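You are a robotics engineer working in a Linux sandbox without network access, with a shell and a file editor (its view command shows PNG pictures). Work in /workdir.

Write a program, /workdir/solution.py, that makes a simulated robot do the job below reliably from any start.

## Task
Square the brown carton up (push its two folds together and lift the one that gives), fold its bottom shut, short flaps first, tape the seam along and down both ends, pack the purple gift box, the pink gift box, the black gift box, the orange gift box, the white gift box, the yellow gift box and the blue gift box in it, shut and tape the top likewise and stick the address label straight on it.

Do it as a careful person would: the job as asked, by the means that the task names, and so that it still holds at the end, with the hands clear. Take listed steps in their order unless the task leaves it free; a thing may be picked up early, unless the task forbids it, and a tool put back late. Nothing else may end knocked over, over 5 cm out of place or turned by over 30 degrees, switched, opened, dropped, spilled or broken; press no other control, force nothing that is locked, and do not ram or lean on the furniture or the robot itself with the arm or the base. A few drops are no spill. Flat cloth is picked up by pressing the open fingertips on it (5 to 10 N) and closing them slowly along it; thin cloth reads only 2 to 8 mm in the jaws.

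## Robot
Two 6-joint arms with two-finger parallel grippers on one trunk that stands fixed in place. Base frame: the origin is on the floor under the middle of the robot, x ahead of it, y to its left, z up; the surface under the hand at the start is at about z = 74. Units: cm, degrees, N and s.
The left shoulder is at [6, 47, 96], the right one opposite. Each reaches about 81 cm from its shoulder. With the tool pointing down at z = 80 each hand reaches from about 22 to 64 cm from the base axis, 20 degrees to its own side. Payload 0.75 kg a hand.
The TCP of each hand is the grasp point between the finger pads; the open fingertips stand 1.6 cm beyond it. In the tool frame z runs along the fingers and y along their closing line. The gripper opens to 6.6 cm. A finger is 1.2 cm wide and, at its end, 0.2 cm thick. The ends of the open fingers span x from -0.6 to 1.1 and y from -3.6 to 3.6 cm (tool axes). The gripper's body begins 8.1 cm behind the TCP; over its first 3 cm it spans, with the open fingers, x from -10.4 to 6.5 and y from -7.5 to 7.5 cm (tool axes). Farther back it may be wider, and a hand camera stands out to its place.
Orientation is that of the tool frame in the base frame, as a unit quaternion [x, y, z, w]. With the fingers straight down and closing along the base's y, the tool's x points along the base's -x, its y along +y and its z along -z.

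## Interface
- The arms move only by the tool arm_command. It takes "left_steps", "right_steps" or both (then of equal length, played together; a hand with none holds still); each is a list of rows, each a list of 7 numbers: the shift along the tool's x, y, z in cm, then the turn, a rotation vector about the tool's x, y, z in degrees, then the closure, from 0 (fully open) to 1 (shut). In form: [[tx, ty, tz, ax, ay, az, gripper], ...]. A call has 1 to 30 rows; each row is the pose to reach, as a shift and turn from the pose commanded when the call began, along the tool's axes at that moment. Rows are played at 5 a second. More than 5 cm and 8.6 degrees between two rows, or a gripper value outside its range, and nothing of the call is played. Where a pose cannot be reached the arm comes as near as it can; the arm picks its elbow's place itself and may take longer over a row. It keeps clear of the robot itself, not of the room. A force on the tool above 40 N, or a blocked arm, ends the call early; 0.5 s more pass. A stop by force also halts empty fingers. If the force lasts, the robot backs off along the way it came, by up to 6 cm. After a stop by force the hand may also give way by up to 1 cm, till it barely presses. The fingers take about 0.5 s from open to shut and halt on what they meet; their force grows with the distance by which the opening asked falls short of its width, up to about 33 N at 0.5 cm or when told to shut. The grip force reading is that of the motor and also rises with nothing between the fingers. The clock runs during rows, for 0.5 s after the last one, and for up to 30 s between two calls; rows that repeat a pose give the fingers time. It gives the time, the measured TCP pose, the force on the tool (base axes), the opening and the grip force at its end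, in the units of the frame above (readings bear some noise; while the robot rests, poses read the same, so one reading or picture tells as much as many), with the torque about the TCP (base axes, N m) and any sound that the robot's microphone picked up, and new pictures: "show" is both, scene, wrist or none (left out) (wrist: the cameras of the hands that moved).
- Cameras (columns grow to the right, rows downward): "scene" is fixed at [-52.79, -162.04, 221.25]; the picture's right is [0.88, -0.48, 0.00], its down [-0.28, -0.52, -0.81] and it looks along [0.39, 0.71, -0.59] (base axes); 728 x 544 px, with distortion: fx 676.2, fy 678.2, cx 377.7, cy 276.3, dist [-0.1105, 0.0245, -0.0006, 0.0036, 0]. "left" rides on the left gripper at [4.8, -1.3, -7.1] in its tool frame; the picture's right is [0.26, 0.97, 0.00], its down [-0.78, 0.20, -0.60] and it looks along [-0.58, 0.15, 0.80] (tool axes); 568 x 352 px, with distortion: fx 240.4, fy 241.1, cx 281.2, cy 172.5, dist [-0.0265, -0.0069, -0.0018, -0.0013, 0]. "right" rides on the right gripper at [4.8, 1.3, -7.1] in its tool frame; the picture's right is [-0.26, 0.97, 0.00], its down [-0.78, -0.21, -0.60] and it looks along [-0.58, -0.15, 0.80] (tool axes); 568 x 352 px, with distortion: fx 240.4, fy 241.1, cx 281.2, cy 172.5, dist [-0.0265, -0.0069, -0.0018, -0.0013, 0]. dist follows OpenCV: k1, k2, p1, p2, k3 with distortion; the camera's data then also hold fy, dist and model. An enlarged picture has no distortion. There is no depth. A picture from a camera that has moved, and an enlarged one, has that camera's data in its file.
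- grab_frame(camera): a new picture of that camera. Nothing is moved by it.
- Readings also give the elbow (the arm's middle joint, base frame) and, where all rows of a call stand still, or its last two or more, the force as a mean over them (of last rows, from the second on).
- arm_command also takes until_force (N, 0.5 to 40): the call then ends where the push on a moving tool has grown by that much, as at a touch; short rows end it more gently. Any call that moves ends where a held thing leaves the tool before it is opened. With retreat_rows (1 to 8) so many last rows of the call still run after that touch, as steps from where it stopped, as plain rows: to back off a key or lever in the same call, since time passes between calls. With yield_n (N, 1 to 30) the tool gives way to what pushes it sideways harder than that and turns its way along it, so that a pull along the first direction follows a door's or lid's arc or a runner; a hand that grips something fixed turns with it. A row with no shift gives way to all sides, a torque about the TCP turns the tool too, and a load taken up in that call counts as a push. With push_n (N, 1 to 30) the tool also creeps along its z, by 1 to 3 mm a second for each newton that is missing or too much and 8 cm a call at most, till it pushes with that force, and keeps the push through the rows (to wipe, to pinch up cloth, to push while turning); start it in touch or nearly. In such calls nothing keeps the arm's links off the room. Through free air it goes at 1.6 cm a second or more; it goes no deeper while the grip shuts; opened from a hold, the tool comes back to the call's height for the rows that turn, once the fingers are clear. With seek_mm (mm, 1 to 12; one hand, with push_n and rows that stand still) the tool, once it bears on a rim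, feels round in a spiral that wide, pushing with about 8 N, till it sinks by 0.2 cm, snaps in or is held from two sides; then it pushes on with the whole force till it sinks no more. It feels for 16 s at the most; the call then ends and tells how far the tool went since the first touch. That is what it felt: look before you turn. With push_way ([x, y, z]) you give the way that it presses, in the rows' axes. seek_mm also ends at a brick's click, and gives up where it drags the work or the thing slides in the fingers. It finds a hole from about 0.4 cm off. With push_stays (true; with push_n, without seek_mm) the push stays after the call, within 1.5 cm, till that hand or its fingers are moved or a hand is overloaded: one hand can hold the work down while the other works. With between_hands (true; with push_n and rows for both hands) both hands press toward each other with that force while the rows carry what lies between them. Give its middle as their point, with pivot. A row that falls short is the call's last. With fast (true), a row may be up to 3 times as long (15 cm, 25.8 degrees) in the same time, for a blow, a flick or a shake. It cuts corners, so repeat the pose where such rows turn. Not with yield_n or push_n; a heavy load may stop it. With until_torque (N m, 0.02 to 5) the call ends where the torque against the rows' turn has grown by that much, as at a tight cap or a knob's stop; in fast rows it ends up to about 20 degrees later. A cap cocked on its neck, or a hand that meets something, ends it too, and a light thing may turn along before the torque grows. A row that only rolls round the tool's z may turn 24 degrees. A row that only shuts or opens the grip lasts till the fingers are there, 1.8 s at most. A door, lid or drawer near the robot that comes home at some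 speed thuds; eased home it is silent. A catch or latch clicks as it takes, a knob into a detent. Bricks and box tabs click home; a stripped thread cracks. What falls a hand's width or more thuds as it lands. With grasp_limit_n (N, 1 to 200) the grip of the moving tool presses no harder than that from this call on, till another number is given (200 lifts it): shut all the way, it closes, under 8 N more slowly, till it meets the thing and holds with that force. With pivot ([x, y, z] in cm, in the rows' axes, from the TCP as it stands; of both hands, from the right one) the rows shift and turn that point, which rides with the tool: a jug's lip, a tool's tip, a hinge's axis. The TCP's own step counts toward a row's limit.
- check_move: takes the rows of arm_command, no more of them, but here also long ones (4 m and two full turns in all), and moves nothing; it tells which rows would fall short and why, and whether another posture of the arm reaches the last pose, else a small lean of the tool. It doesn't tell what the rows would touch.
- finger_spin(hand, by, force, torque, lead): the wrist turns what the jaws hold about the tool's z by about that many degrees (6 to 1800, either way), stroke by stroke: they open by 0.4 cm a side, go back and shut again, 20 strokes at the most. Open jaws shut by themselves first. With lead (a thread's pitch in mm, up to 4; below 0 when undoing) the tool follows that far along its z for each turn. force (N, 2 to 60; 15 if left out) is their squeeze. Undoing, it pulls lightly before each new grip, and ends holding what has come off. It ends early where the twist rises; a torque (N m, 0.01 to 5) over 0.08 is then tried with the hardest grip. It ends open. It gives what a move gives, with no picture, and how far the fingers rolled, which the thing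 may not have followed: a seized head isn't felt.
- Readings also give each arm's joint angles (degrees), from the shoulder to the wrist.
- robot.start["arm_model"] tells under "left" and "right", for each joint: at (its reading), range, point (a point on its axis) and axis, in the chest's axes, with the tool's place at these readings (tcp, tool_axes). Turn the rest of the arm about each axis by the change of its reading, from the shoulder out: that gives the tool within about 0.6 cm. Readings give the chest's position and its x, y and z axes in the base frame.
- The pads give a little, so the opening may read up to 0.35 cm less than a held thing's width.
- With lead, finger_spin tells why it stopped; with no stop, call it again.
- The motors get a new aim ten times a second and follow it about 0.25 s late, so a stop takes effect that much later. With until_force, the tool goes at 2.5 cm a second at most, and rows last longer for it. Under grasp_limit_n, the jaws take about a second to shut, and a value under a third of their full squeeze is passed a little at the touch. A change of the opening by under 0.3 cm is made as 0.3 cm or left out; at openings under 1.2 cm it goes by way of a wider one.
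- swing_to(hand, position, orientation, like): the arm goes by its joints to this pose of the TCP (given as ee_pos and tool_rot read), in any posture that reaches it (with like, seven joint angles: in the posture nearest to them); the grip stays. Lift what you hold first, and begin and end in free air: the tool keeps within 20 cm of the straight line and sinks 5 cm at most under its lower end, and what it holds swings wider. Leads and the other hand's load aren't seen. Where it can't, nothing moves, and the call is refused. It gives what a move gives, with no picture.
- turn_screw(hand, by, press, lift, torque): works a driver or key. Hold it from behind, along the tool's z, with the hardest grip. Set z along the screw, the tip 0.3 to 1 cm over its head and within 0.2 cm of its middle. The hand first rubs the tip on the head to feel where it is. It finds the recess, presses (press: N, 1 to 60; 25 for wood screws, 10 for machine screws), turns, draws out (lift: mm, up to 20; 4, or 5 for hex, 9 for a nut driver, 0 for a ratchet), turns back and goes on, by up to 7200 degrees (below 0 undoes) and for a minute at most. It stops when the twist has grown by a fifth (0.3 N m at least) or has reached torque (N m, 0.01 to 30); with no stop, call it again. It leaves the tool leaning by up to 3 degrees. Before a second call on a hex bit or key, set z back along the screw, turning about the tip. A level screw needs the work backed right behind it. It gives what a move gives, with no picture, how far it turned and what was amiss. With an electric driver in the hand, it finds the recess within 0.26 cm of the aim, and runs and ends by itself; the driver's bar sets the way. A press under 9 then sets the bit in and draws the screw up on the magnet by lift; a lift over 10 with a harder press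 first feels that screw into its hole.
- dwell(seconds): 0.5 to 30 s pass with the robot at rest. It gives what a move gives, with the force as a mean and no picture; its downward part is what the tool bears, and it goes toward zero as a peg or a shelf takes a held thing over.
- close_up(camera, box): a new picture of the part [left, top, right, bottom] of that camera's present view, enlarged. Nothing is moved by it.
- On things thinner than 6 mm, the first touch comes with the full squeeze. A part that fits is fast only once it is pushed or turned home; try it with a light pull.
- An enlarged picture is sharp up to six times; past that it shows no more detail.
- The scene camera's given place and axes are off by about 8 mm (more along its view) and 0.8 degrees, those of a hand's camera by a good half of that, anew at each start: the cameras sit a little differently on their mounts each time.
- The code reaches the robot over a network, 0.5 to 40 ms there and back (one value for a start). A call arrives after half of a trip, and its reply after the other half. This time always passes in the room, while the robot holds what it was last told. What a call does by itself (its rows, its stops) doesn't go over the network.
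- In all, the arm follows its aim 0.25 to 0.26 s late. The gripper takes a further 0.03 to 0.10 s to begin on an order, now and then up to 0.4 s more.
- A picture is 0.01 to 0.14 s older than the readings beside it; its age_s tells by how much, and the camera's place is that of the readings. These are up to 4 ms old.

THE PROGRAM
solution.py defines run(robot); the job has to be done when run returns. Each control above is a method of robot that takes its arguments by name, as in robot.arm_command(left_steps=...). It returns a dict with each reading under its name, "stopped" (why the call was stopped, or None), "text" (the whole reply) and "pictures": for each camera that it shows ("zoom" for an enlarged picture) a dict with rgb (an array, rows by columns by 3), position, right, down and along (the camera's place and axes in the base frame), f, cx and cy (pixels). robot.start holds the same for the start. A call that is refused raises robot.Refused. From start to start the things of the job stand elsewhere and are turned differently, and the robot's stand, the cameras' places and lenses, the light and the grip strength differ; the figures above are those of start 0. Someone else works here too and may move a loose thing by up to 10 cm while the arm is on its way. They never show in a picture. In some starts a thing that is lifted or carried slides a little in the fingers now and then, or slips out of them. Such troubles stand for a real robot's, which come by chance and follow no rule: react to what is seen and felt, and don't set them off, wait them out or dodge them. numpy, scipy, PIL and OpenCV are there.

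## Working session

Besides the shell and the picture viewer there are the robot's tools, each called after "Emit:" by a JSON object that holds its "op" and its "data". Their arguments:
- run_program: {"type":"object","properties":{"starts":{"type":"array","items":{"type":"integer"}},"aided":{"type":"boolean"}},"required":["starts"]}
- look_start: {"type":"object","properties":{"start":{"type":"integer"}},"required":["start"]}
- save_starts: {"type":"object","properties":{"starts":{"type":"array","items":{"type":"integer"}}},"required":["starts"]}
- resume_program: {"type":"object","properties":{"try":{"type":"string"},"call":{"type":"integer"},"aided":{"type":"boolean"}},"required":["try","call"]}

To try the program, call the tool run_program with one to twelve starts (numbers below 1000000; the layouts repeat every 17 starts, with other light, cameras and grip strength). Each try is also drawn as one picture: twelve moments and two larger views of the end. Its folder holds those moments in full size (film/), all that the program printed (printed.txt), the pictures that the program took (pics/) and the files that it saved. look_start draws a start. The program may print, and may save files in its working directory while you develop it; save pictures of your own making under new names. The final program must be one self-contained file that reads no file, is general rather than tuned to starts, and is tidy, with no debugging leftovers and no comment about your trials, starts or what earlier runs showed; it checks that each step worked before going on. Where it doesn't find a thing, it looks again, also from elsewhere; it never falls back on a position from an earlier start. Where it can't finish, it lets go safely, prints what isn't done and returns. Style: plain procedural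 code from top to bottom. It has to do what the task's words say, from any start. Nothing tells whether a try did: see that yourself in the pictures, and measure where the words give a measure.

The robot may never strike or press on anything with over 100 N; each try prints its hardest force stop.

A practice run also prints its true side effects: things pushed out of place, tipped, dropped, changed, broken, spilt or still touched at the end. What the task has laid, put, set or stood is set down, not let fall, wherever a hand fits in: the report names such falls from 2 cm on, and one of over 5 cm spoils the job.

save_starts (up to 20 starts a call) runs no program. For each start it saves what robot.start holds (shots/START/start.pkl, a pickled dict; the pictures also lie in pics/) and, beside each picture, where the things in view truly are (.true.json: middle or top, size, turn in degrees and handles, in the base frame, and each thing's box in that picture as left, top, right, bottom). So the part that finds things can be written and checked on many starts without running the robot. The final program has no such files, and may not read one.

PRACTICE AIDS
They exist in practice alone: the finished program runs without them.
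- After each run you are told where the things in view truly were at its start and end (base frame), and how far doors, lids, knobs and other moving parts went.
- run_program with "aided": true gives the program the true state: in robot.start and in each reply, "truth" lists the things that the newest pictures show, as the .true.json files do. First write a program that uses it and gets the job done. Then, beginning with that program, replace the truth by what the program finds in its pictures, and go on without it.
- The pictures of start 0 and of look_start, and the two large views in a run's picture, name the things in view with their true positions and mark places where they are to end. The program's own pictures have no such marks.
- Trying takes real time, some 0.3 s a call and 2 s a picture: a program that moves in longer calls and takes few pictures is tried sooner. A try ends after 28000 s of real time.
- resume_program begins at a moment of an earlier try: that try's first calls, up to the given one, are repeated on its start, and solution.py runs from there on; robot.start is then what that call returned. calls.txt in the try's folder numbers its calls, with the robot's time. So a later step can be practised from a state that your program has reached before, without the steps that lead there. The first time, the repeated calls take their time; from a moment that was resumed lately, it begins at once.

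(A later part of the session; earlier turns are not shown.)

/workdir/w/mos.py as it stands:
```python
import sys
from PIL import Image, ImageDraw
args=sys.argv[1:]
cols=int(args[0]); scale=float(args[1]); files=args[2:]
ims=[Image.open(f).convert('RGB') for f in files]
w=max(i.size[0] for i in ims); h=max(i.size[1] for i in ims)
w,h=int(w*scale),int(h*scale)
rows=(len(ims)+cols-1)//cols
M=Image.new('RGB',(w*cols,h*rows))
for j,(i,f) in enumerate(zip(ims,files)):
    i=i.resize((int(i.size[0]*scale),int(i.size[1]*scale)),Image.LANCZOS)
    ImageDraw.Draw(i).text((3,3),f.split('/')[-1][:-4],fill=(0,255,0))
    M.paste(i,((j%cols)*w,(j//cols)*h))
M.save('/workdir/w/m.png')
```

View /workdir/w/m.png

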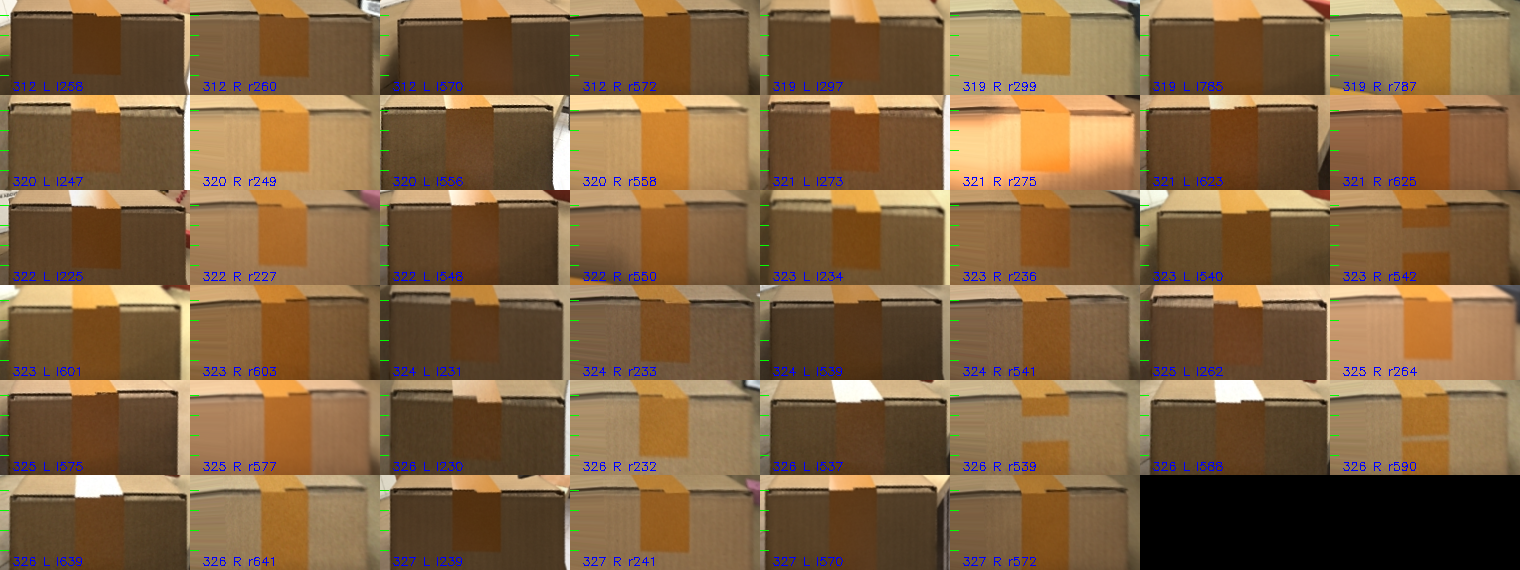

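```bash
cd /workdir; grep -v '^ *$' runs/140_start319/printed.txt | grep -v '^packed\|^   press' | cut -c1-160 | awk '/== 4/,/== 5/; /== 9/,/== 10/'; sed -n 560,610p runs/140_start319/calls.txt | awk '{printf "%s:%s ", $1, $4}'
```

```text
== 4 fold_long_flaps t=268 CHECKPOINT 152
gun [141.2   0.6   1.3  -0.1  -0.4] 0.3 0.31
gun [128.    0.8   1.1   0.6   0.5] 0.2 0.83
gun [139.8   0.7   1.1   0.4   0.9] 0.2 0.76
gun [138.5   1.1   1.2  -0.2   0.2] 0.3 0.76
gun [139.    1.2   1.3   0.3   0.9] 0.2 0.85
glance [ 36.7  -2.1 -51.5   3.6  91.1  87.4 108.9 109.6] 0.62
glance [ 36.7  -2.3 -51.6   2.3  94.5  64.  108.9 110.4] 0.64
gun [139.4   1.1   1.3   0.3   0.1] 0.1 0.87
gun [143.4   0.5   1.2  -0.3   0. ] 0.4 0.23
gun [131.8   0.7   1.1   0.6   0.5] 0.3 0.72
gun [137.4   0.9   1.   -0.2   0.6] 0.3 0.34
gun [132.1   0.7   1.1   0.6   0.9] 0.2 0.72
gun [132.3   1.    1.4  -0.   -0.3] 0.3 0.72
gun [131.7   0.9   1.4  -0.1   0.9] 0.2 0.88
glance [ 36.7  -2.1 -51.4   1.1  89.1  87.2 108.9 110.2] 0.69
glance [ 36.7  -2.3 -51.5   4.3  90.2  89.3 108.8 111.1] 0.61
glance [ 36.8  -2.3 -51.8   1.   89.9  89.8 108.8 109.6] 0.68
   slope (-5, 0) 0.9744464624440896
gun [132.5   0.9   1.3   0.   -0.9] 0.2 0.77
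gun [132.6   1.    1.3   0.6  -1.4] 0.1 0.75
inspect [ 36.8  -2.6 -49.6   2.6  93.5  89.2 109.  109.8] [np.float64(0.67)]
tape {'left': True, 'right': True, 'top': True}
== 5 tape_shut t=455 CHECKPOINT 299
== 9 fold_top_flaps t=844 CHECKPOINT 543
gun [145.6   0.3   1.6  -0.1  -0.2] 0.3 0.29
gun [129.7   0.8   1.    0.6   0.7] 0.2 0.78
gun [135.1   0.8   1.1   0.3   0.3] 0.2 0.78
gun [134.8   1.1   1.3  -0.1  -0.2] 0.3 0.73
gun [134.4   1.    1.2  -0.    1. ] 0.2 0.8
glance [ 37.1  -2.6 -49.7  -4.   91.8  88.5  98.  106.2] 0.74
glance [ 37.2  -2.7 -49.9  -1.4  89.8  65.5  97.8 106.4] 0.69
gun [135.2   1.    1.2   0.    0.2] 0.1 0.88
gun [145.    0.5   1.4  -0.   -0.1] 0.4 0.25
gun [131.1   0.8   1.1   0.6   0.4] 0.2 0.73
gun [132.3   0.7   1.2   0.3   0.4] 0.2 0.82
gun [131.1   0.7   1.1   0.1   0.5] 0.4 0.75
gun [130.9   0.9   1.4  -0.4   1. ] 0.2 0.8
glance [ 37.2  -2.6 -49.7  -3.7  90.3  89.3  98.  106. ] 0.68
glance [ 37.3  -2.6 -49.9  -1.5  89.8  65.2  97.8 107.1] 0.68
gun [131.6   1.    1.4  -0.2   0.3] 0.1 0.88
gun [144.2   0.5   1.5   0.3  -0.3] 0.3 0.24
gun [129.5   0.8   1.    0.6   0.5] 0.2 0.75
gun [134.5   0.8   1.1   0.3   0.4] 0.2 0.8
gun [134.4   1.2   1.3  -0.1  -0.2] 0.4 0.75
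gun [133.3   1.    1.2  -0.4   1.3] 0.2 0.81
glance [ 37.2  -2.6 -49.7  -3.6  90.5  89.5  97.9 106.2] 0.7
glance [ 37.2  -2.6 -49.9  -1.8  90.4  63.9  97.8 106.3] 0.71
gun [133.9   1.    1.3  -0.2   0.2] 0.1 0.87
gun [143.5   0.5   1.3  -0.1   0. ] 0.3 0.25
gun [132.2   0.7   1.2   0.7   0.1] 0.2 0.76
gun [133.    0.6   1.3   0.4   0.1] 0.2 0.78
gun [132.7   0.9   1.5  -0.   -0.7] 0.4 0.7
gun [132.    0.8   1.4  -0.3   1.1] 0.2 0.8
glance [ 37.2  -2.6 -49.7  -3.8  90.4  89.4  98.  105.7] 0.72
glance [ 37.3  -2.7 -49.7  -2.8  88.9  86.5  98.  106.3] 0.64
   slope (8, 13) 0.969925734213274
gun [132.8   1.    1.3   0.4  -0.3] 0.2 0.69
gun [134.6   0.8   1.3  -1.1  -0.5] 0.2 0.52
inspect [ 37.4  -3.  -51.5  -1.4  92.5  87.7  98.3 106.4] [np.float64(0.59)]
tape {'left': True, 'right': True, 'top': True}
== 10 tape_shut t=1156 CHECKPOINT 787
560:swing_to 561:swing_to 562:swing_to 563:swing_to 564:swing_to 565:swing_to 566:grab_frame 567:close_up 568:arm_command 569:arm_command 570:arm_command 571:arm_command 572:arm_command 573:arm_command 574:arm_command 575:grab_frame 576:close_up 577:grab_frame 578:close_up 579:arm_command 580:arm_command 581:arm_command 582:arm_command 583:grab_frame 584:close_up 585:arm_command 586:grab_frame 587:close_up 588:swing_to 589:swing_to 590:swing_to 591:arm_command 592:arm_command 593:arm_command 594:arm_command 595:grab_frame 596:close_up 597:arm_command 598:swing_to 599:grab_frame 600:close_up 601:arm_command 602:arm_command 603:arm_command 604:arm_command 605:arm_command 606:grab_frame 607:close_up 608:arm_command 609:arm_command 610:arm_command 
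```

```bash
cd /workdir; ls runs/140_start319/[lz]*.png | awk -F/ '{print $3}' | tr '\n' ' ' | sed 's/.png//g'; python3 w/mos.py 3 0.8 runs/140_start319/{z578,z584,l583,z627,z633,l632}.png 2>&1 | tail -1
```

```text
l008 l010 l012 l014 l016 l018 l020 l022 l045 l069 l073 l075 l081 l109 l125 l138 l163 l168 l175 l186 l188 l194 l197 l218 l223 l229 l238 l240 l246 l257 l265 l277 l290 l297 l310 l325 l337 l345 l349 l352 l359 l366 l372 l375 l377 l387 l391 l395 l402 l409 l413 l416 l423 l430 l434 l438 l445 l512 l553 l558 l566 l575 l577 l583 l586 l606 l611 l616 l625 l627 l633 l636 l656 l661 l668 l677 l679 l685 l688 l710 l715 l720 l730 l732 l746 l753 l767 l779 l785 l791 l856 l861 z004 z005 z006 z048 z112 z128 z141 z157 z164 z169 z176 z187 z189 z195 z198 z208 z212 z219 z224 z230 z239 z241 z247 z258 z266 z278 z288 z295 z313 z328 z340 z360 z373 z381 z403 z424 z446 z466 z488 z510 z515 z530 z547 z554 z559 z567 z576 z578 z584 z587 z596 z600 z607 z612 z617 z626 z628 z634 z637 z646 z650 z657 z662 z669 z678 z680 z686 z689 z700 z704 z711 z716 z721 z731 z733 z747 z754 z768 z777 z783 z792 z806 z809 z859 FileNotFoundError: [Errno 2] No such file or directory: 'runs/140_start319/z627.png'
```

```bash
cd /workdir; python3 w/mos.py 3 0.8 runs/140_start319/{z578,z584,l583,z731,z733,l732}.png
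```

```text
(no output)
```

View /workdir/w/m.png

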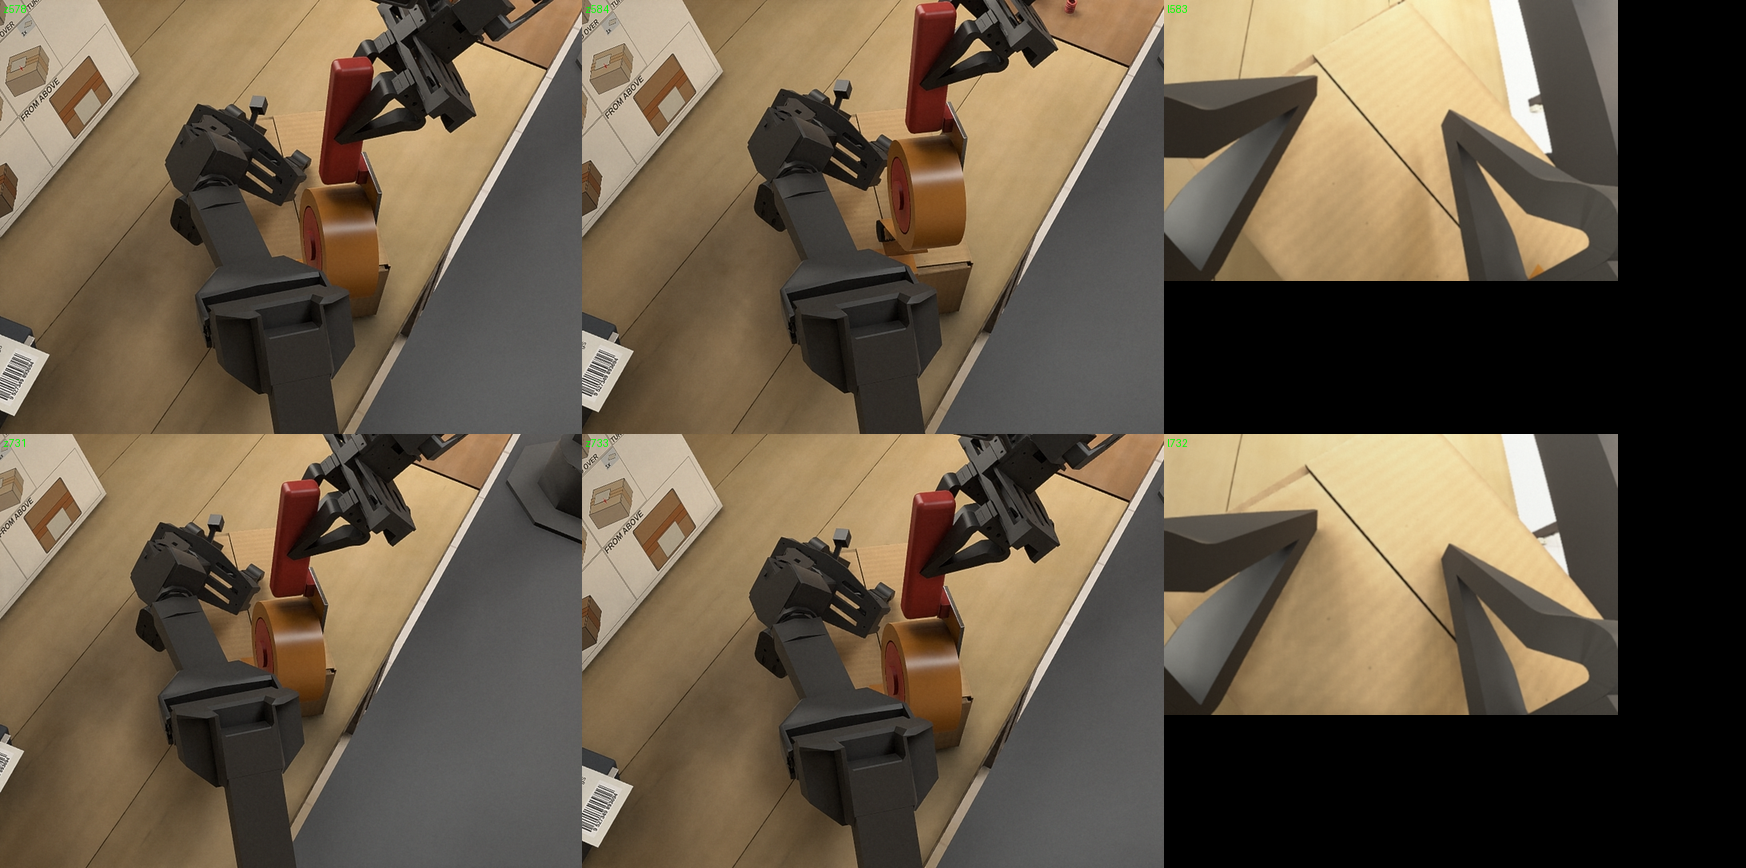

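```bash
cd /workdir; cat parts.txt; wc -l $(cat parts.txt); cat mk.sh; cat src/main.py
```

```text
src/base.py src/motion.py src/room.py src/vision.py src/shapes.py src/survey.py src/gifts.py src/carton.py src/setup.py src/flaps.py src/tape.py src/pack.py src/label.py src/main.py
   124 src/base.py
   208 src/motion.py
   216 src/room.py
   248 src/vision.py
    54 src/shapes.py
   369 src/survey.py
   234 src/gifts.py
   114 src/carton.py
   257 src/setup.py
   126 src/flaps.py
   348 src/tape.py
    91 src/pack.py
   169 src/label.py
    44 src/main.py
  2602 total
#!/bin/bash
# usage: mk.sh files...   (dev build: final sources + dev helpers + the given files)
cd /workdir; cat $(cat parts.txt) src/dev.py "$@" > /workdir/solution.py && python3 -m py_compile /workdir/solution.py && wc -l /workdir/solution.py


# ---------------------------------------------------------------- the job

STEPS = (("find the things", survey), ("make room for the carton", lay_ready), ("square the carton up", square),
         ("stand it up", stand_up), ("fold its short bottom flaps", crease_short_flaps), ("fold its long bottom flaps", fold_long_flaps),
         ("tape its bottom", tape_shut), ("turn it over", tip_over), ("stand it on its bottom", stand_up),
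         ("pack the gift boxes", pack_all), ("shut its top", fold_top_flaps), ("tape its top", tape_shut),
         ("stick the label on", stick_label))


def put_down(hand):
    """Sets down what the hand still holds, and opens it."""
    if hand == "right" and "gun" not in PLACES and "home" in GUN:
        return put_gun_back()
    if STATE[hand]["gift"]:
        name, K = STATE[hand]["gift"]
        PLACES[name] = vec(*at(hand)[:2, 3], 0)
        spot_ = free_spots(hand, name, [])[0]
        set_gift(hand, name, K, flat_pose(*spot_[:2], bearing_of(spot_ - SHOULDER[hand])), ways_down)
    let_go(hand, min(STATE[hand]["grip"], 0.5), 6.0 * (at(hand)[2, 3] < TABLE + 22))


def clear_away():
    """Leaves both hands empty and away from the work."""
    for hand in HANDS:
        for action in (put_down, lambda hand: stand_aside(hand, workplace()[None] * (1, 1, 0) + TABLE * UP)):
            try:
                action(hand)
            except (Trouble, STATE["robot"].Refused) as trouble:
                print("While clearing the %s hand: %s" % (hand, trouble))


def run(robot):
    begin(robot)
    mount_cameras()
    furnish()
    for done, (_, step) in enumerate(STEPS):
        try:
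            step()
        except (Trouble, robot.Refused) as trouble:
            print("Stopped: %s. Not done: %s." % (trouble, "; ".join(words for words, _ in STEPS[done:])))
            break
    clear_away()
```

```bash
cd /workdir; cat src/tape.py
```

```text
# ---------------------------------------------------------------- taping

GRIP, NOSE, GUN_WEIGHT = vec(-7.5, -1.72, 0.0), vec(15.3, 0.0, -2.9), 4.5
HANGING = vec(0.8, 1.2, 0.0, 0.0)


def gun_in_tool(droop, x=0.25, z=1.4, roll=0.0, pitch=0.0):
    """The tape gun in the tool's frame: at a droop of 90 degrees it hangs along the fingers."""
    return pose((x, 0, z), rot_y(droop + 180) @ from_rotvec((roll, 0, pitch))) @ pose(-GRIP)


def gun_grip(raised, K):
    """The tool's pose on the tape gun at its home, raised about its nose."""
    return gun_pose(*GUN["home"]) @ pose(NOSE, rot_y(raised)) @ pose(-NOSE) @ inv(K)


def holds_gun():
    return 1.6 < opening("right") < 3.4


def carry_gun(numbers):
    K = gun_in_tool(*numbers)
    balls = np.array([(x, -1.72, 0, 2.2) for x in (-14, -11, -4)] + [(*ROLLER, 2.8), (10.5, -3.5, 0, 2.8)]
                     + [(*(ROLL + 3 * heading(60 * k)), 3.0) for k in range(6)])
    GUN["seat"] = numbers
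    STATE["right"].update(held=np.column_stack([apply(K, balls[:, :3]), balls[:, 3]]), load=(apply(K, (2, 0, 0)), 0.6 * GUN_WEIGHT * UP))


def held_gun():
    """Tells if the tape gun is in the right hand, and notes how it sits there where the cameras show that clearly."""
    if not holds_gun():
        return False
    STATE["right"]["held"] = np.zeros((0, 4))
    T, best = at("right"), (0.3, GUN["seat"])
    views = [look("left"), zoom(apply(T @ gun_in_tool(*GUN["seat"]), ROLL), 22)]
    for change in (0, -8, 8, -17, 17):
        numbers, errors, share = fit_edges(views, lambda x: gun_solids(T @ gun_in_tool(*x)), (GUN["seat"][0] + change, *HANGING),
                                           (8, 0.3, 0.3, 1, 1), (16, 10, 6, 4, 3, 2), others=blocks_but(["gun"]))
        print("gun", numbers.round(1), round(errors[0], 1), round(share, 2)) if change == 0 or (errors[0] < 1.0 and share - abs(change) / 100 > best[0]) else None
        if errors[0] < 1.0:
            best = max(best, (share - abs(change) / 100, numbers), key=lambda item: item[0])
    carry_gun(best[1])
    return True


def lifting_way(slope, droop):
    """The way down to the tape gun's handle, up with it, and over to where it will hang straight down at this droop."""
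    G = gun_pose(*PLACES["gun"])
    T = G @ inv(gun_in_tool(slope if G[2, 2] > 0 else 180 - slope))
    high, hanging = T[:3, 3] + 22.8 * UP + G[:3, 0] * (8, 8, 0), tool_axes(np.cross(G[:3, 1], UP), G[:3, 1] * (1, 1, 0))
    return from_above(T, 8) + [pose(high, T[:3, :3]), pose(high, hanging @ gun_in_tool(droop)[:3, :3].T)]


def gun_at_home():
    place = PLACES["gun"]
    return len(place) == 3 and np.hypot(*(place - GUN["home"])[:2]) < 3.5 and abs(wrap(place[2] - GUN["home"][2])) < 20


def let_gun_swing(droop):
    """Eases the grip, so that the tape gun swings down to this droop; if it falls short, again with the hand turned further.
    Tells if it is still held."""
    for attempt in range(2):
        fingers("right", 1.0, 8, grasp_limit_n=10)
        fingers("right", 1.0, 6, grasp_limit_n=200)
        if not held_gun():
            return False
        short = min(droop + 2 - GUN["seat"][0], 15)
        further = goal("right") @ pose((0, 0, 0), rot_y(-short))
        if attempt or short < 5 or posture("right", further, joints("right"))[1] < 0 or not move(right=further):
            return True
        carry_gun(vec(droop + 2, *HANGING))


def lift_gun(droop):
    """Takes the tape gun by its handle, and lets it swing round in the fingers to this droop. Tells if it hangs there."""
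    fingers("right", 0.2)
    slopes, at_home = (20, 10, 0, 35, -15, 50, -35), gun_at_home()
    merit, number, way, q = rate("right", [lifting_way(slope, droop) for slope in slopes], ["gun"], reach=25, gap=0.8)
    if merit < -1.0:
        raise Trouble("the tape gun is out of reach")
    travel("right", q)
    if len(PLACES["gun"]) == 3 and not still_there("right", "gun", [look("right"), zoom(vec(*PLACES["gun"][:2], TABLE), 20)]):
        GUN["home"] = PLACES["gun"] if at_home and len(PLACES["gun"]) == 3 else GUN["home"]
        return False
    way = lifting_way(slopes[number], droop)
    move(right=[shifted(way[1], 3 * UP), way[1]], cm=1.5)
    fingers("right", 1.0, 5, grasp_limit_n=200)
    STATE["right"]["halted"], GUN["seat"] = way[1], vec(droop + 4, *HANGING)
    del ROOM["gun"], PLACES["gun"]
    if holds_gun() and move(right=way[2:], cm=2.0) and let_gun_swing(droop):
        return True
    put_gun_back()
    return False


def put_gun_back():
    """Stands the tape gun on its nose and lays it down, letting it swing back in the fingers. If it is lost, it is looked for."""
    if held_gun():
        seat, lying = GUN["seat"], lambda slope: vec(slope, *GUN["seat"][1:3], 0, 0)
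        ways = [[gun_grip(raised * t, gun_in_tool(*(t * seat + (1 - t) * lying(slope)))) for t in np.linspace(1, 0, 8)]
                for raised in (70, 60) for slope in (20, 5, 35)]
        STATE["right"]["held"] = np.zeros((0, 4))
        way, q = choose("right", [[shifted(way[0], 5 * UP)] + way for way in ways], gap=0.8)
        carry_gun(seat)
        travel("right", q)
        if holds_gun() and move(right=way[1], cm=1.5):
            STATE["right"]["load"] = None
            move(right=way[2:], cm=1.5)
    kept = holds_gun()
    let_go("right", 0.0, 8.0 * (at("right")[2, 3] < TABLE + 22))
    note("gun", GUN["home"] if kept else vec(*STATE["right"]["halted"][:2, 3], 0))
    find_again("right", "gun", [look("right"), zoom(vec(*PLACES["gun"][:2], TABLE), 22)], fallen=not kept)


def rolling_over_ways(G, fall):
    """The open hand comes down on the handle of the tape gun that stands on its roll, and rolls it over in this direction."""
    foot, ways = vec(*(apply(G, ROLL) + 2.5 * fall)[:2], TABLE), []
    for angle, x, slope, flip in [(a, x, s, f) for a in (70, 55, 42) for x in (1, 3.5, -3) for s in (0, 20, -20, 40, -40) for f in (1, -1)]:
        T = put((0.25, 0, 0.4), apply(G, HANDLE + x * X), tool_axes(turn(G[:3, 2], slope) @ tool_axes(G[:3, 2], -UP)[:, 1], flip * G[:3, 2]))
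        way = [pose(foot + 0.3 * t * UP, turn(np.cross(UP, fall), t * angle)) @ pose(-foot) @ T for t in np.linspace(0, 1, 5)]
        ways.append([T @ pose((0, 0, -8))] + way + [way[-1] @ pose((0, 0, -7))])
    return ways


def lay_gun_over():
    """Lays the tape gun over where it stands on its roll: onto its side plate, unless there is only room on the other side."""
    G, options = gun_pose(*PLACES["gun"]), []
    fingers("right", 0.0)
    for side in (1, -1):
        fall = -side * unit(G[:3, 2] * (1, 1, 0))
        landing = np.array([(*(apply(G, point) + 8.3 * fall)[:2], TABLE + 3, radius) for point, radius in ((ROLL, 5.0), (HANDLE, 3.0), (ROLLER, 2.0))])
        merit, _, way, q = rate("right", rolling_over_ways(G, fall), ["gun"], reach=8, gap=0.5)
        options.append((min(merit, 0.3) + min(ruler(blocks_but(("gun", "table")))(landing).min(), 0) / 8 + 0.1 * side, way, q))
    merit, way, q = max(options, key=lambda option: option[0])
    if merit < -2:
        raise Trouble("the tape gun is out of reach")
    travel("right", q)
    move(right=way[1], cm=1.5)
    fingers("right", 1.0, 5, grasp_limit_n=200)
    move(right=way[2:-1], cm=1.0, degrees=4)
    fingers("right", 0.0)
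    move(right=goal("right") @ pose((0, 0, -7)), cm=0.7)
    find_again("right", "gun", [], fallen=True)


def bring_gun_home():
    """Sees to it that the tape gun lies on its side plate, where it belongs."""
    for attempt in range(6):
        if gun_at_home() or attempt > 2 and len(PLACES["gun"]) == 3:
            return
        if abs(gun_pose(*PLACES["gun"])[2, 2]) < 0.6:
            lay_gun_over()
        elif lift_gun(86):
            put_gun_back()
    raise Trouble("could not lay the tape gun back in its place")


def take_gun():
    for attempt in range(5):
        bring_gun_home()
        if lift_gun(139):
            return
    raise Trouble("could not pick up the tape gun")


def rolling(x, z, slope, y=0.0):
    """The tool's pose that has the roller's axis at this place of the carton, z counted from its top, with the handle ahead."""
    axes = np.column_stack([rot_y(-slope) @ -X, rot_y(-slope) @ UP, Y])
    return carton_now() @ put(ROLLER, (x, y, TOP + z), axes) @ inv(gun_in_tool(*GUN["seat"]))


def roll(*places):
    move(right=[rolling(*place) for place in places], cm=0.7, degrees=4)


def backing_ways():
    """The open left hand stands against the left end wall."""
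    ways = []
    for slope, flip in [(slope, flip) for slope in (35, 25, 45, 15) for flip in (1, -1)]:
        T = carton_now() @ put(TIP, (-HALF[0] - 0.4, 0, TOP - 3), tool_axes(lean(X, slope), flip * Y))
        ways.append([shifted(T, 6 * UP - 2.5 * inward("lefthand")), shifted(T, -1.5 * inward("lefthand")), T])
    return ways


def roller_lag():
    return carton_now()[:3, :3].T @ lag("right", apply(gun_in_tool(*GUN["seat"]), ROLLER))


def sits_well():
    """Looks how the tape gun sits in the fingers now, and tells if it can be worked so."""
    return held_gun() and 124 < GUN["seat"][0] < 160


def bear_on_end(x, z, slope, push, snug):
    """Takes the roller to this place at an end wall, and on inward till the arm lags by `push`. Gives the x that it ends at.
    A level tape gun tips as it pries the jaws wider than `snug`, which the hand makes up for."""
    end = np.sign(x)
    while True:
        tipped = 13 * np.clip(opening("right") - snug, 0, 0.35) * np.cos(np.radians(slope))
        roll((x, z + tipped - np.clip(roller_lag()[2], -0.3, 0.8), slope))
        short = push - end * roller_lag()[0]
        print("   press", round(x, 1), round(z, 1), roller_lag().round(1), opening("right"))
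        if short < 0.15 or opening("right") > snug + 0.27 or abs(x) < (10.5 if end > 0 else 7.0):
            return x
        x -= end * min(short + 0.15, 0.7)


def tape_left_end(push):
    stroke = [rolling(-16, -4.8, 88), rolling(-9.3, -4.8, 88), rolling(-9, 0, 78), rolling(12, 0, 78)]
    set_out("right", [[rolling(x, z, 88)] + stroke for x, z in ((-17.5, -1), (-17, -3), (-16, -4.5))], (*SHELL, "left"))
    if not sits_well():
        return False
    roll((-16, -4.8, 88), (-14, -4.8, 88))
    x, snug = -9.6, opening("right")
    for z in (-4.9, -3.0, -1.2):
        x = bear_on_end(x, z, 88, push, snug)
    roll((x, -0.2, 88), (-12.5, 0.3, 86), (-13, 1.5, 86), (-12.5, 3, 82))
    return sits_well()


def tape_top(first, last):
    """Sets the roller on the seam and runs it along in short runs. Tells if it was felt to bear on the top all the way."""
    landing, depth = np.clip(first, -9.5, 9.5), -0.6
    roll((landing, 3, 78), (landing, depth, 78, -0.9))
    for x in (first, *np.arange(first + 3, last, 5), last):
        if roller_lag()[2] < 0.5 or abs(roller_lag()[0]) > 2.5:
            move(right=shifted(goal("right"), 5 * UP))
            return False
        depth = np.clip(depth + roller_lag()[2] - 1.7, -1.8, 0.4)
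        roll((x - roller_lag()[0], depth, 78, -0.9))
    return True


def tape_holds():
    """Eases both hands off the flaps and looks whether the tape keeps them down; if not, the left hand presses them down again."""
    holding = goal("left")
    move(shifted(at("left"), 2.5 * UP), shifted(goal("right"), 4 * UP))
    glance(look("left"), near=(58, 90), far=(58, 90))
    holds = min(angle_of("near"), angle_of("far")) > 76
    expect(near=90, far=90)
    if not holds:
        move(left=holding, cm=1.0)
    return holds


def stroke_down(slopes, height, push, snug):
    """Runs the roller down the right end wall; if it rides up on the top edge, it is set on again lower down."""
    for start in (height, height - 0.6, height - 1.2):
        roll((15, start, slopes[0]))
        x = bear_on_end(13.0, start, slopes[0], push, snug)
        if roller_lag()[0] > 0.9 and roller_lag()[2] < 1.25:
            break
        roll((15, 1.0, slopes[0]))
    for z, slope in zip((start, -2.9, -4.6, -5.9), np.linspace(*slopes, 4)):
        x = bear_on_end(x, z, slope, push, snug)
    move(right=shifted(goal("right"), 5 * inward("lefthand")), cm=0.7)


def tape_right_end(height, push):
    """Runs the tape down the right end, with the tape gun as level as can be, while the left hand backs the carton."""
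    backing, snug = set_out("left", backing_ways(), SHELL), opening("right")
    move(left=backing[1:], cm=1.0)
    slopes = ((-6, -6), (-5, 0), (-2, 4), (2, 8), (8, 13), (15, 19), (24, 26))
    strokes = [[rolling(18, height + 4, first), rolling(16, height, first), rolling(11, height - 0.5, first), rolling(11, -6.4, last),
                rolling(16, -6.4, last)] for first, last in slopes]
    merit, number, _, q = rate("right", strokes, SHELL, reach=6, gap=1.0)
    if merit < -0.3:
        raise Trouble("the right end of the carton is out of reach")
    travel("right", q)
    print("   slope", slopes[number], merit)
    if sits_well():
        roll((16.5, height, slopes[number][0]))
        stroke_down(slopes[number], height, push, snug)
    move(backing[1::-1], [rolling(20, -4, 35), rolling(25, -3, 70)], cm=1.0, degrees=5)


def tape_seam(height, push):
    """Runs the tape up the left end, along the seam and down the right end. The left hand lets go once the tape holds the flaps."""
    for attempt in range(4):
        take_gun()
        if tape_left_end(push + 0.8):
            glance(look("left"))
            if tape_top(-11.3, -9) and (attempt == 3 or tape_holds()):
                break
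        put_gun_back()
    else:
        raise Trouble("could not set the tape on the seam")
    move(left=shifted(goal("left"), 3 * UP - 12 * inward("far") - 3 * inward("lefthand")))
    STATE["left"]["busy"] = False
    if tape_top(-9, 11.5):
        roll((12, 4, 78))
        CARTON["taped"] = True
        glance(look("left"))
        tape_right_end(height, push)
    put_gun_back()
    bring_gun_home()


def tape_tint(view, spot_):
    """By how much the seam is more orange at this spot than the board beside it."""
    C, tints = carton_now(), []
    for across in ((-1.5, -1.1, -0.7, 0.7, 1.1, 1.5), (-5.5, -5, -4.5, 4.5, 5, 5.5)):
        points = apply(C, [spot_ + y * Y for y in across])
        tints.append(tints_at(view, points[~hidden(points, view["eye"][:3, 3], [block(C, -HALF, HALF)])])[0])
    return (np.median(tints[0], 0) - np.median(tints[1], 0)) @ (1, -0.5, 0) if min(map(len, tints)) > 2 else 0.0


def end_shows_tape(view, end):
    """Tells if this view faces the left (-1) or right (1) end wall, and shows the tape running down it without a gap."""
    edge = vec(end * (HALF[0] + BOARD), 0, TOP)
    if end * unit(apply(inv(carton_now()), view["eye"][:3, 3]) - edge)[0] < 0.42:
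        return False
    tints = [tape_tint(view, edge - z * UP) for z in np.arange(0.8, 5.05, 0.1)]
    return np.median(tints) > 0.11 and min(tints) > 0.42 * np.median(tints)


def untaped():
    """Looks at the seam, and gives those of its parts where no tape is seen."""
    views, spots = inspect(), [vec(x, 0, TOP + 0.1) for x in np.arange(-11, 11.1, 2)]
    checks = dict(left=lambda: any(end_shows_tape(view, -1) for view in views), right=lambda: any(end_shows_tape(view, 1) for view in views),
                  top=lambda: all(any(tape_tint(view, spot_) > 0.12 for view in views) for spot_ in spots))
    for part, hand, x, bearing, tilt in (("left", "left", -12, 0, 50), ("left", "left", -12, 25, 60), ("right", "right", 12, -80, 55),
                                         ("right", "right", 12, -60, 45), ("top", "left", 0, 70, 35), ("top", "right", 0, 50, 40)):
        if not checks[part]():
            views.append(peek(hand, apply(carton_now(), (x, 0, 3)), bearing, tilt, distance=27))
    print("tape", {part: check() for part, check in checks.items()})
    return [part for part, check in checks.items() if not check()]


def tape_shut():
    """Tapes the seam that the left hand holds shut, and again, pressing harder, where any of the tape is missing."""
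    bare = []
    for height, push in ((-0.7, 1.6), (-0.4, 1.8), (-1.0, 2.0), (0.2, 2.2)):
        if bare == ["right"]:
            take_gun()
            tape_right_end(height, push)
            put_gun_back()
            bring_gun_home()
        else:
            if bare:
                fold_long_flaps()
            tape_seam(height, push)
        bare = untaped()
        if not bare:
            return
    raise Trouble("the tape would not stick all along")
```

```bash
cd /workdir; cat src/base.py src/motion.py
```

```text
import numpy as np
import cv2
from scipy.optimize import linear_sum_assignment
from scipy.spatial.transform import Rotation

HANDS = ("left", "right")
X, Y, UP = np.eye(3)
TABLE = 74.0
UPPER_ARM, FOREARM, HAND_LENGTH, ELBOW_OFFSET = 30.6, 30.0, 20.0, 11.27
JOINT_LOW = np.array([-175.0, -104.0, 2.0, -175.0, -105.0, -175.0])
JOINT_HIGH = np.array([175.0, 70.0, 178.0, 175.0, 126.0, 175.0])
SIDE = {"left": 1.0, "right": -1.0}
SHOULDER_PLAN = np.array([6.0, 47.0, 96.0])
SHOULDER = {hand: SHOULDER_PLAN * (1, SIDE[hand], 1) for hand in HANDS}


def vec(*values):
    return np.array(values, float)


def unit(v):
    v = np.asarray(v, float)
    return v / np.linalg.norm(v)


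def turn(axis, degrees):
    return Rotation.from_rotvec(unit(axis) * np.radians(degrees)).as_matrix()


def pose(position, axes=None):
    T = np.eye(4)
    T[:3, 3] = position
    if axes is not None:
        T[:3, :3] = axes
    return T


def inv(T):
    return pose(-T[:3, :3].T @ T[:3, 3], T[:3, :3].T)


def apply(T, points):
    return np.asarray(points, float) @ T[:3, :3].T + T[:3, 3]


def rotvec(R):
    return np.degrees(Rotation.from_matrix(R).as_rotvec())


def from_rotvec(v):
    return Rotation.from_rotvec(np.radians(v)).as_matrix()


def tool_axes(along, closing):
    """Tool frame with the fingers along `along`, closing as near to `closing` as can be."""
    z = unit(along)
    y = unit(np.asarray(closing, float) - z * np.dot(closing, z))
    return np.column_stack([np.cross(y, z), y, z])


def heading(degrees):
    return vec(np.cos(np.radians(degrees)), np.sin(np.radians(degrees)), 0.0)


def bearing_of(direction):
    return np.degrees(np.arctan2(direction[1], direction[0]))


def wrap(degrees, period=360.0):
    return (degrees + period / 2) % period - period / 2


def blend(A, B, t):
    return pose(A[:3, 3] + t * (B[:3, 3] - A[:3, 3]),
                A[:3, :3] @ from_rotvec(t * rotvec(A[:3, :3].T @ B[:3, :3])))


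def rot_x(d):
    c, s = np.cos(np.radians(d)), np.sin(np.radians(d))
    return np.array([[1, 0, 0], [0, c, -s], [0, s, c]])


def rot_y(d):
    c, s = np.cos(np.radians(d)), np.sin(np.radians(d))
    return np.array([[c, 0, s], [0, 1, 0], [-s, 0, c]])


def rot_z(d):
    c, s = np.cos(np.radians(d)), np.sin(np.radians(d))
    return np.array([[c, -s, 0], [s, c, 0], [0, 0, 1]])


def arm_frames(hand, q):
    """Elbow, wrist and tool pose for the six joint angles."""
    s = SIDE[hand]
    waist = rot_z(-s * q[0])
    elbow = SHOULDER[hand] + waist @ rot_y(q[1] + ELBOW_OFFSET) @ UP * UPPER_ARM
    fore = waist @ rot_y(q[1] + q[2])
    wrist = elbow + fore @ UP * FOREARM
    axes = fore @ rot_z(-s * q[3]) @ rot_y(q[4]) @ rot_z(-s * q[5])
    return elbow, wrist, pose(wrist + axes[:, 2] * HAND_LENGTH, axes)


def arm_postures(hand, T):
    """Both wrist postures (elbow up) that give this tool pose, each with its margin to the joint limits."""
    s = SIDE[hand]
    w = T[:3, 3] - T[:3, 2] * HAND_LENGTH - SHOULDER[hand]
    reach = np.linalg.norm(w)
    cosine = (reach ** 2 - UPPER_ARM ** 2 - FOREARM ** 2) / (2 * UPPER_ARM * FOREARM)
    if abs(cosine) > 1:
        return []
    bend = np.arccos(cosine)
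    upper = np.degrees(np.arctan2(np.hypot(w[0], w[1]), w[2])
                       - np.arctan2(FOREARM * np.sin(bend), UPPER_ARM + FOREARM * cosine))
    q = [-s * np.degrees(np.arctan2(w[1], w[0])), upper - ELBOW_OFFSET, np.degrees(bend) + ELBOW_OFFSET]
    M = (rot_z(-s * q[0]) @ rot_y(q[1] + q[2])).T @ T[:3, :3]
    pitch = np.degrees(np.arccos(np.clip(M[2, 2], -1, 1)))
    first, last = np.degrees(np.arctan2(M[1, 2], M[0, 2])), np.degrees(np.arctan2(M[2, 1], -M[2, 0]))
    out = []
    for a, b, c in ((first, pitch, last), (wrap(first + 180), -pitch, wrap(last + 180))):
        full = np.array(q + [-s * a, b, -s * c])
        margin = min((full - JOINT_LOW).min(), (JOINT_HIGH - full).min(), np.degrees(bend) - 10)
        out.append((full, margin))
    return out


# ---------------------------------------------------------------- arms

FRICTION = vec(0.12, 0.35, 0.37, 0.12, 0.16, 0.23)
SAG_GAIN = vec(0.0, 0.155, 0.08, 0.8, 0.4, 1.0)
SAG_BIAS = vec(0.0, 0.15, 0.0, 0.0, 0.0, 0.0)
GIVE = vec(1.0, 0.3, 0.45, 3.0, 1.5, 3.0)
TIP = vec(0.25, 0.0, 1.6)
STATE = {}


class Trouble(Exception):
    """A step cannot be done or did not work."""


def joint_lines(hand, q):
    """The six joint axes, a point on each, and the tool pose."""
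    elbow, wrist, T = arm_frames(hand, q)
    s = SIDE[hand]
    waist = rot_z(-s * q[0])
    fore = waist @ rot_y(q[1] + q[2])
    axes = np.array([-s * UP, waist[:, 1], waist[:, 1], -s * fore[:, 2],
                     (fore @ rot_z(-s * q[3]))[:, 1], -s * T[:3, 2]])
    return axes, np.array([SHOULDER[hand], SHOULDER[hand], elbow, wrist, wrist, wrist]), T


def torques(axes, points, place, force):
    return (np.cross((place - points) / 100, force) * axes).sum(1)


def lead(hand, q, slack, press):
    """By how much the joints' aim must lead them, against weight, friction and what the tool presses on."""
    axes, points, T = joint_lines(hand, q)
    weight = np.zeros(6)
    for kg, centre, joints in ((0.8, 0.3 * points[1] + 0.7 * points[2], 2), (0.75, 0.4 * points[2] + 0.6 * points[3], 3),
                               (0.9, apply(T, (-1, 0, -13)), 6)):
        weight[:joints] += torques(axes, points, centre, -9.81 * kg * UP)[:joints]
    sag = SAG_BIAS + SAG_GAIN * weight
    friction = FRICTION + vec(0, 0.53 * abs(sag[1]), 0, 0, 0, 0)
    loads = [load for load in (STATE[hand]["load"], press) if load is not None]
    return friction * slack - sag + GIVE * sum(torques(axes, points, apply(T, p), f) for p, f in loads)


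def motor_angles(hand):
    return np.delete(STATE["reply"][hand + "_joint angles"], 2)


def joints(hand):
    return motor_angles(hand) + STATE[hand]["offsets"]


def at(hand):
    return arm_frames(hand, joints(hand))[2]


def motor_pose(hand, q):
    """The pose that the robot has to be given for these joint angles."""
    return shifted(arm_frames(hand, q - STATE[hand]["offsets"])[2], SHOULDER_PLAN * (1, SIDE[hand], 1) - SHOULDER[hand])


def opening(hand):
    return STATE["reply"][hand + "_grip_width"]


def goal(hand):
    return STATE[hand]["goal"]


def shifted(T, shift):
    return pose(T[:3, 3] + shift, T[:3, :3])


def lag(hand, point=TIP):
    return apply(at(hand), point) - apply(goal(hand), point)


def put(point, place, axes):
    """The tool pose with these axes that brings this point of the tool to that place."""
    return pose(np.asarray(place, float) - axes @ np.asarray(point, float), axes)


def lean(direction, degrees):
    return -UP * np.cos(np.radians(degrees)) + unit(direction) * np.sin(np.radians(degrees))


def posture(hand, T, near):
    """The joint angles for this pose that lie nearest to `near`, and their margin to the limits."""
    postures = arm_postures(hand, T)
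    if not postures:
        return near, -99.0
    return min(postures, key=lambda p: np.abs(p[0] - near).sum())


def call(name, **arguments):
    reply = getattr(STATE["robot"], name)(**arguments)
    if "left_ee_pos" in reply:
        STATE["reply"] = reply
    return reply


def begin(robot):
    STATE.update(robot=robot, reply=robot.start, edge=30.0)
    for hand in HANDS:
        STATE[hand] = dict(offsets=np.zeros(6), grip=0.0, busy=False, load=None, gift=None, held=np.zeros((0, 4)), slack=np.zeros(6))
        STATE[hand].update(q=joints(hand), goal=at(hand), aim=at(hand))


def swing(hand, q):
    """Goes straight by the joints to these angles; it also puts the known aim in step with the robot's."""
    arm = STATE[hand]
    slack = np.clip((q - joints(hand)) / 0.5, -1, 1)
    aimed = q + lead(hand, q, slack, None)
    aim = motor_pose(hand, aimed)
    reply = call("swing_to", hand=hand, position=aim[:3, 3].tolist(), like=np.insert(aimed - arm["offsets"], 2, 0.0).tolist(),
                 orientation=Rotation.from_matrix(aim[:3, :3]).as_quat().tolist())
    arm.update(goal=arm_frames(hand, q)[2], q=q, slack=slack, aim=aim)
    return not reply["stopped"]


def halt(stopped):
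    """A stop changes the robot's aim for both hands: the stopped ones stay where they are, and the other takes up its goal again."""
    STATE["stop"] = STATE["reply"]["stopped"] or "out of reach"
    print("stopped:", STATE["stop"])
    for hand in HANDS:
        STATE[hand]["halted"] = at(hand)
        swing(hand, joints(hand) if hand in stopped else STATE[hand]["q"])
    return False


def steps_needed(starts, ends, cm, degrees):
    steps = [inv(A) @ B for A, B in zip(starts, ends)]
    longest = max(max(np.linalg.norm(s[:3, 3]) / cm, np.linalg.norm(rotvec(s[:3, :3])) / degrees) for s in steps)
    return max(1, int(np.ceil(longest - 1e-6)))


def within_reach(hand, T):
    """This pose, drawn up to 4 cm toward the shoulder if the arm is too short for it."""
    wrist = apply(T, -HAND_LENGTH * UP) - SHOULDER[hand]
    return shifted(T, -unit(wrist) * np.clip(np.linalg.norm(wrist) - (UPPER_ARM + FOREARM - 0.6), 0, 4))


def next_row(hand, last, T, press):
    T = within_reach(hand, T)
    q, margin = posture(hand, T, last["q"])
    if margin < -3:
        raise Trouble("the %s hand cannot reach %s" % (hand, T[:3, 3].round()))
    slack = np.clip(last["slack"] + (q - last["q"]) / 0.15, -1, 1)
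    return dict(goal=T, q=q, slack=slack, aim=motor_pose(hand, q + lead(hand, q, slack, press)))


def plan_rows(ways, cm, degrees, press):
    """Cuts the hands' ways into short rows that are played together."""
    rows = [{hand: STATE[hand] for hand in ways}]
    for k in range(max(len(way) for way in ways.values())):
        starts = {hand: rows[-1][hand]["goal"] for hand in ways}
        ends = {hand: way[min(k, len(way) - 1)] for hand, way in ways.items()}
        count = steps_needed(starts.values(), ends.values(), cm, degrees)
        for i in range(count):
            last, row = rows[-1], {}
            for hand in ways:
                pressing = press[hand][k] if isinstance(press.get(hand), list) else press.get(hand)
                row[hand] = next_row(hand, last[hand], blend(starts[hand], ends[hand], (i + 1) / count), pressing)
            parts = steps_needed([last[hand]["aim"] for hand in ways], [row[hand]["aim"] for hand in ways], 4.8, 8.3)
            rows += [{hand: dict(row[hand], aim=blend(last[hand]["aim"], row[hand]["aim"], (j + 1) / parts)) for hand in ways}
                     for j in range(parts)]
    return rows[1:]


def move(left=None, right=None, cm=3.0, degrees=6.5, press=None, hold=0, **options):
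    """Takes the hands through poses in straight lines. `press` gives, by hand, a point of the tool and its force."""
    ways = {hand: way if isinstance(way, list) else [way] for hand, way in zip(HANDS, (left, right)) if way is not None}
    rows = plan_rows(ways, cm, degrees, press or {})
    rows += rows[-1:] * hold
    for first in range(0, len(rows), 30):
        part, steps = rows[first:first + 30], {}
        for hand in ways:
            relative = [inv(STATE[hand]["aim"]) @ row[hand]["aim"] for row in part]
            steps[hand + "_steps"] = [[*T[:3, 3].tolist(), *rotvec(T[:3, :3]).tolist(), STATE[hand]["grip"]] for T in relative]
        reply = call("arm_command", **steps, **options)
        for hand in ways:
            STATE[hand].update(part[-1][hand])
        if reply["stopped"] or "out of reach" in reply["text"]:
            return halt(ways)
    return True


def land(hand, T):
    """Lowers the hand slowly to this pose, or till it touches."""
    move(**{hand: T}, cm=0.25, until_force=15)


def fingers(hand, closure, rows=3, **options):
    STATE[hand]["grip"] = closure
    call("arm_command", **{hand + "_steps": [[0, 0, 0, 0, 0, 0, closure]] * rows}, **options)


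def follow(hand, way):
    """For each posture that the way can begin in: the joint angles all along it, and their least margin to the limits."""
    for q, margin in arm_postures(hand, way[0]):
        postures = [q]
        for A, B in zip(way, way[1:]):
            count = steps_needed([A], [B], 3.0, 6.0) if margin > -5 else 0
            for i in range(count):
                q, room = posture(hand, blend(A, B, (i + 1) / count), postures[-1])
                margin = min(margin, room, 40 - np.abs(q - postures[-1]).max())
                postures.append(q)
        yield postures, margin
```

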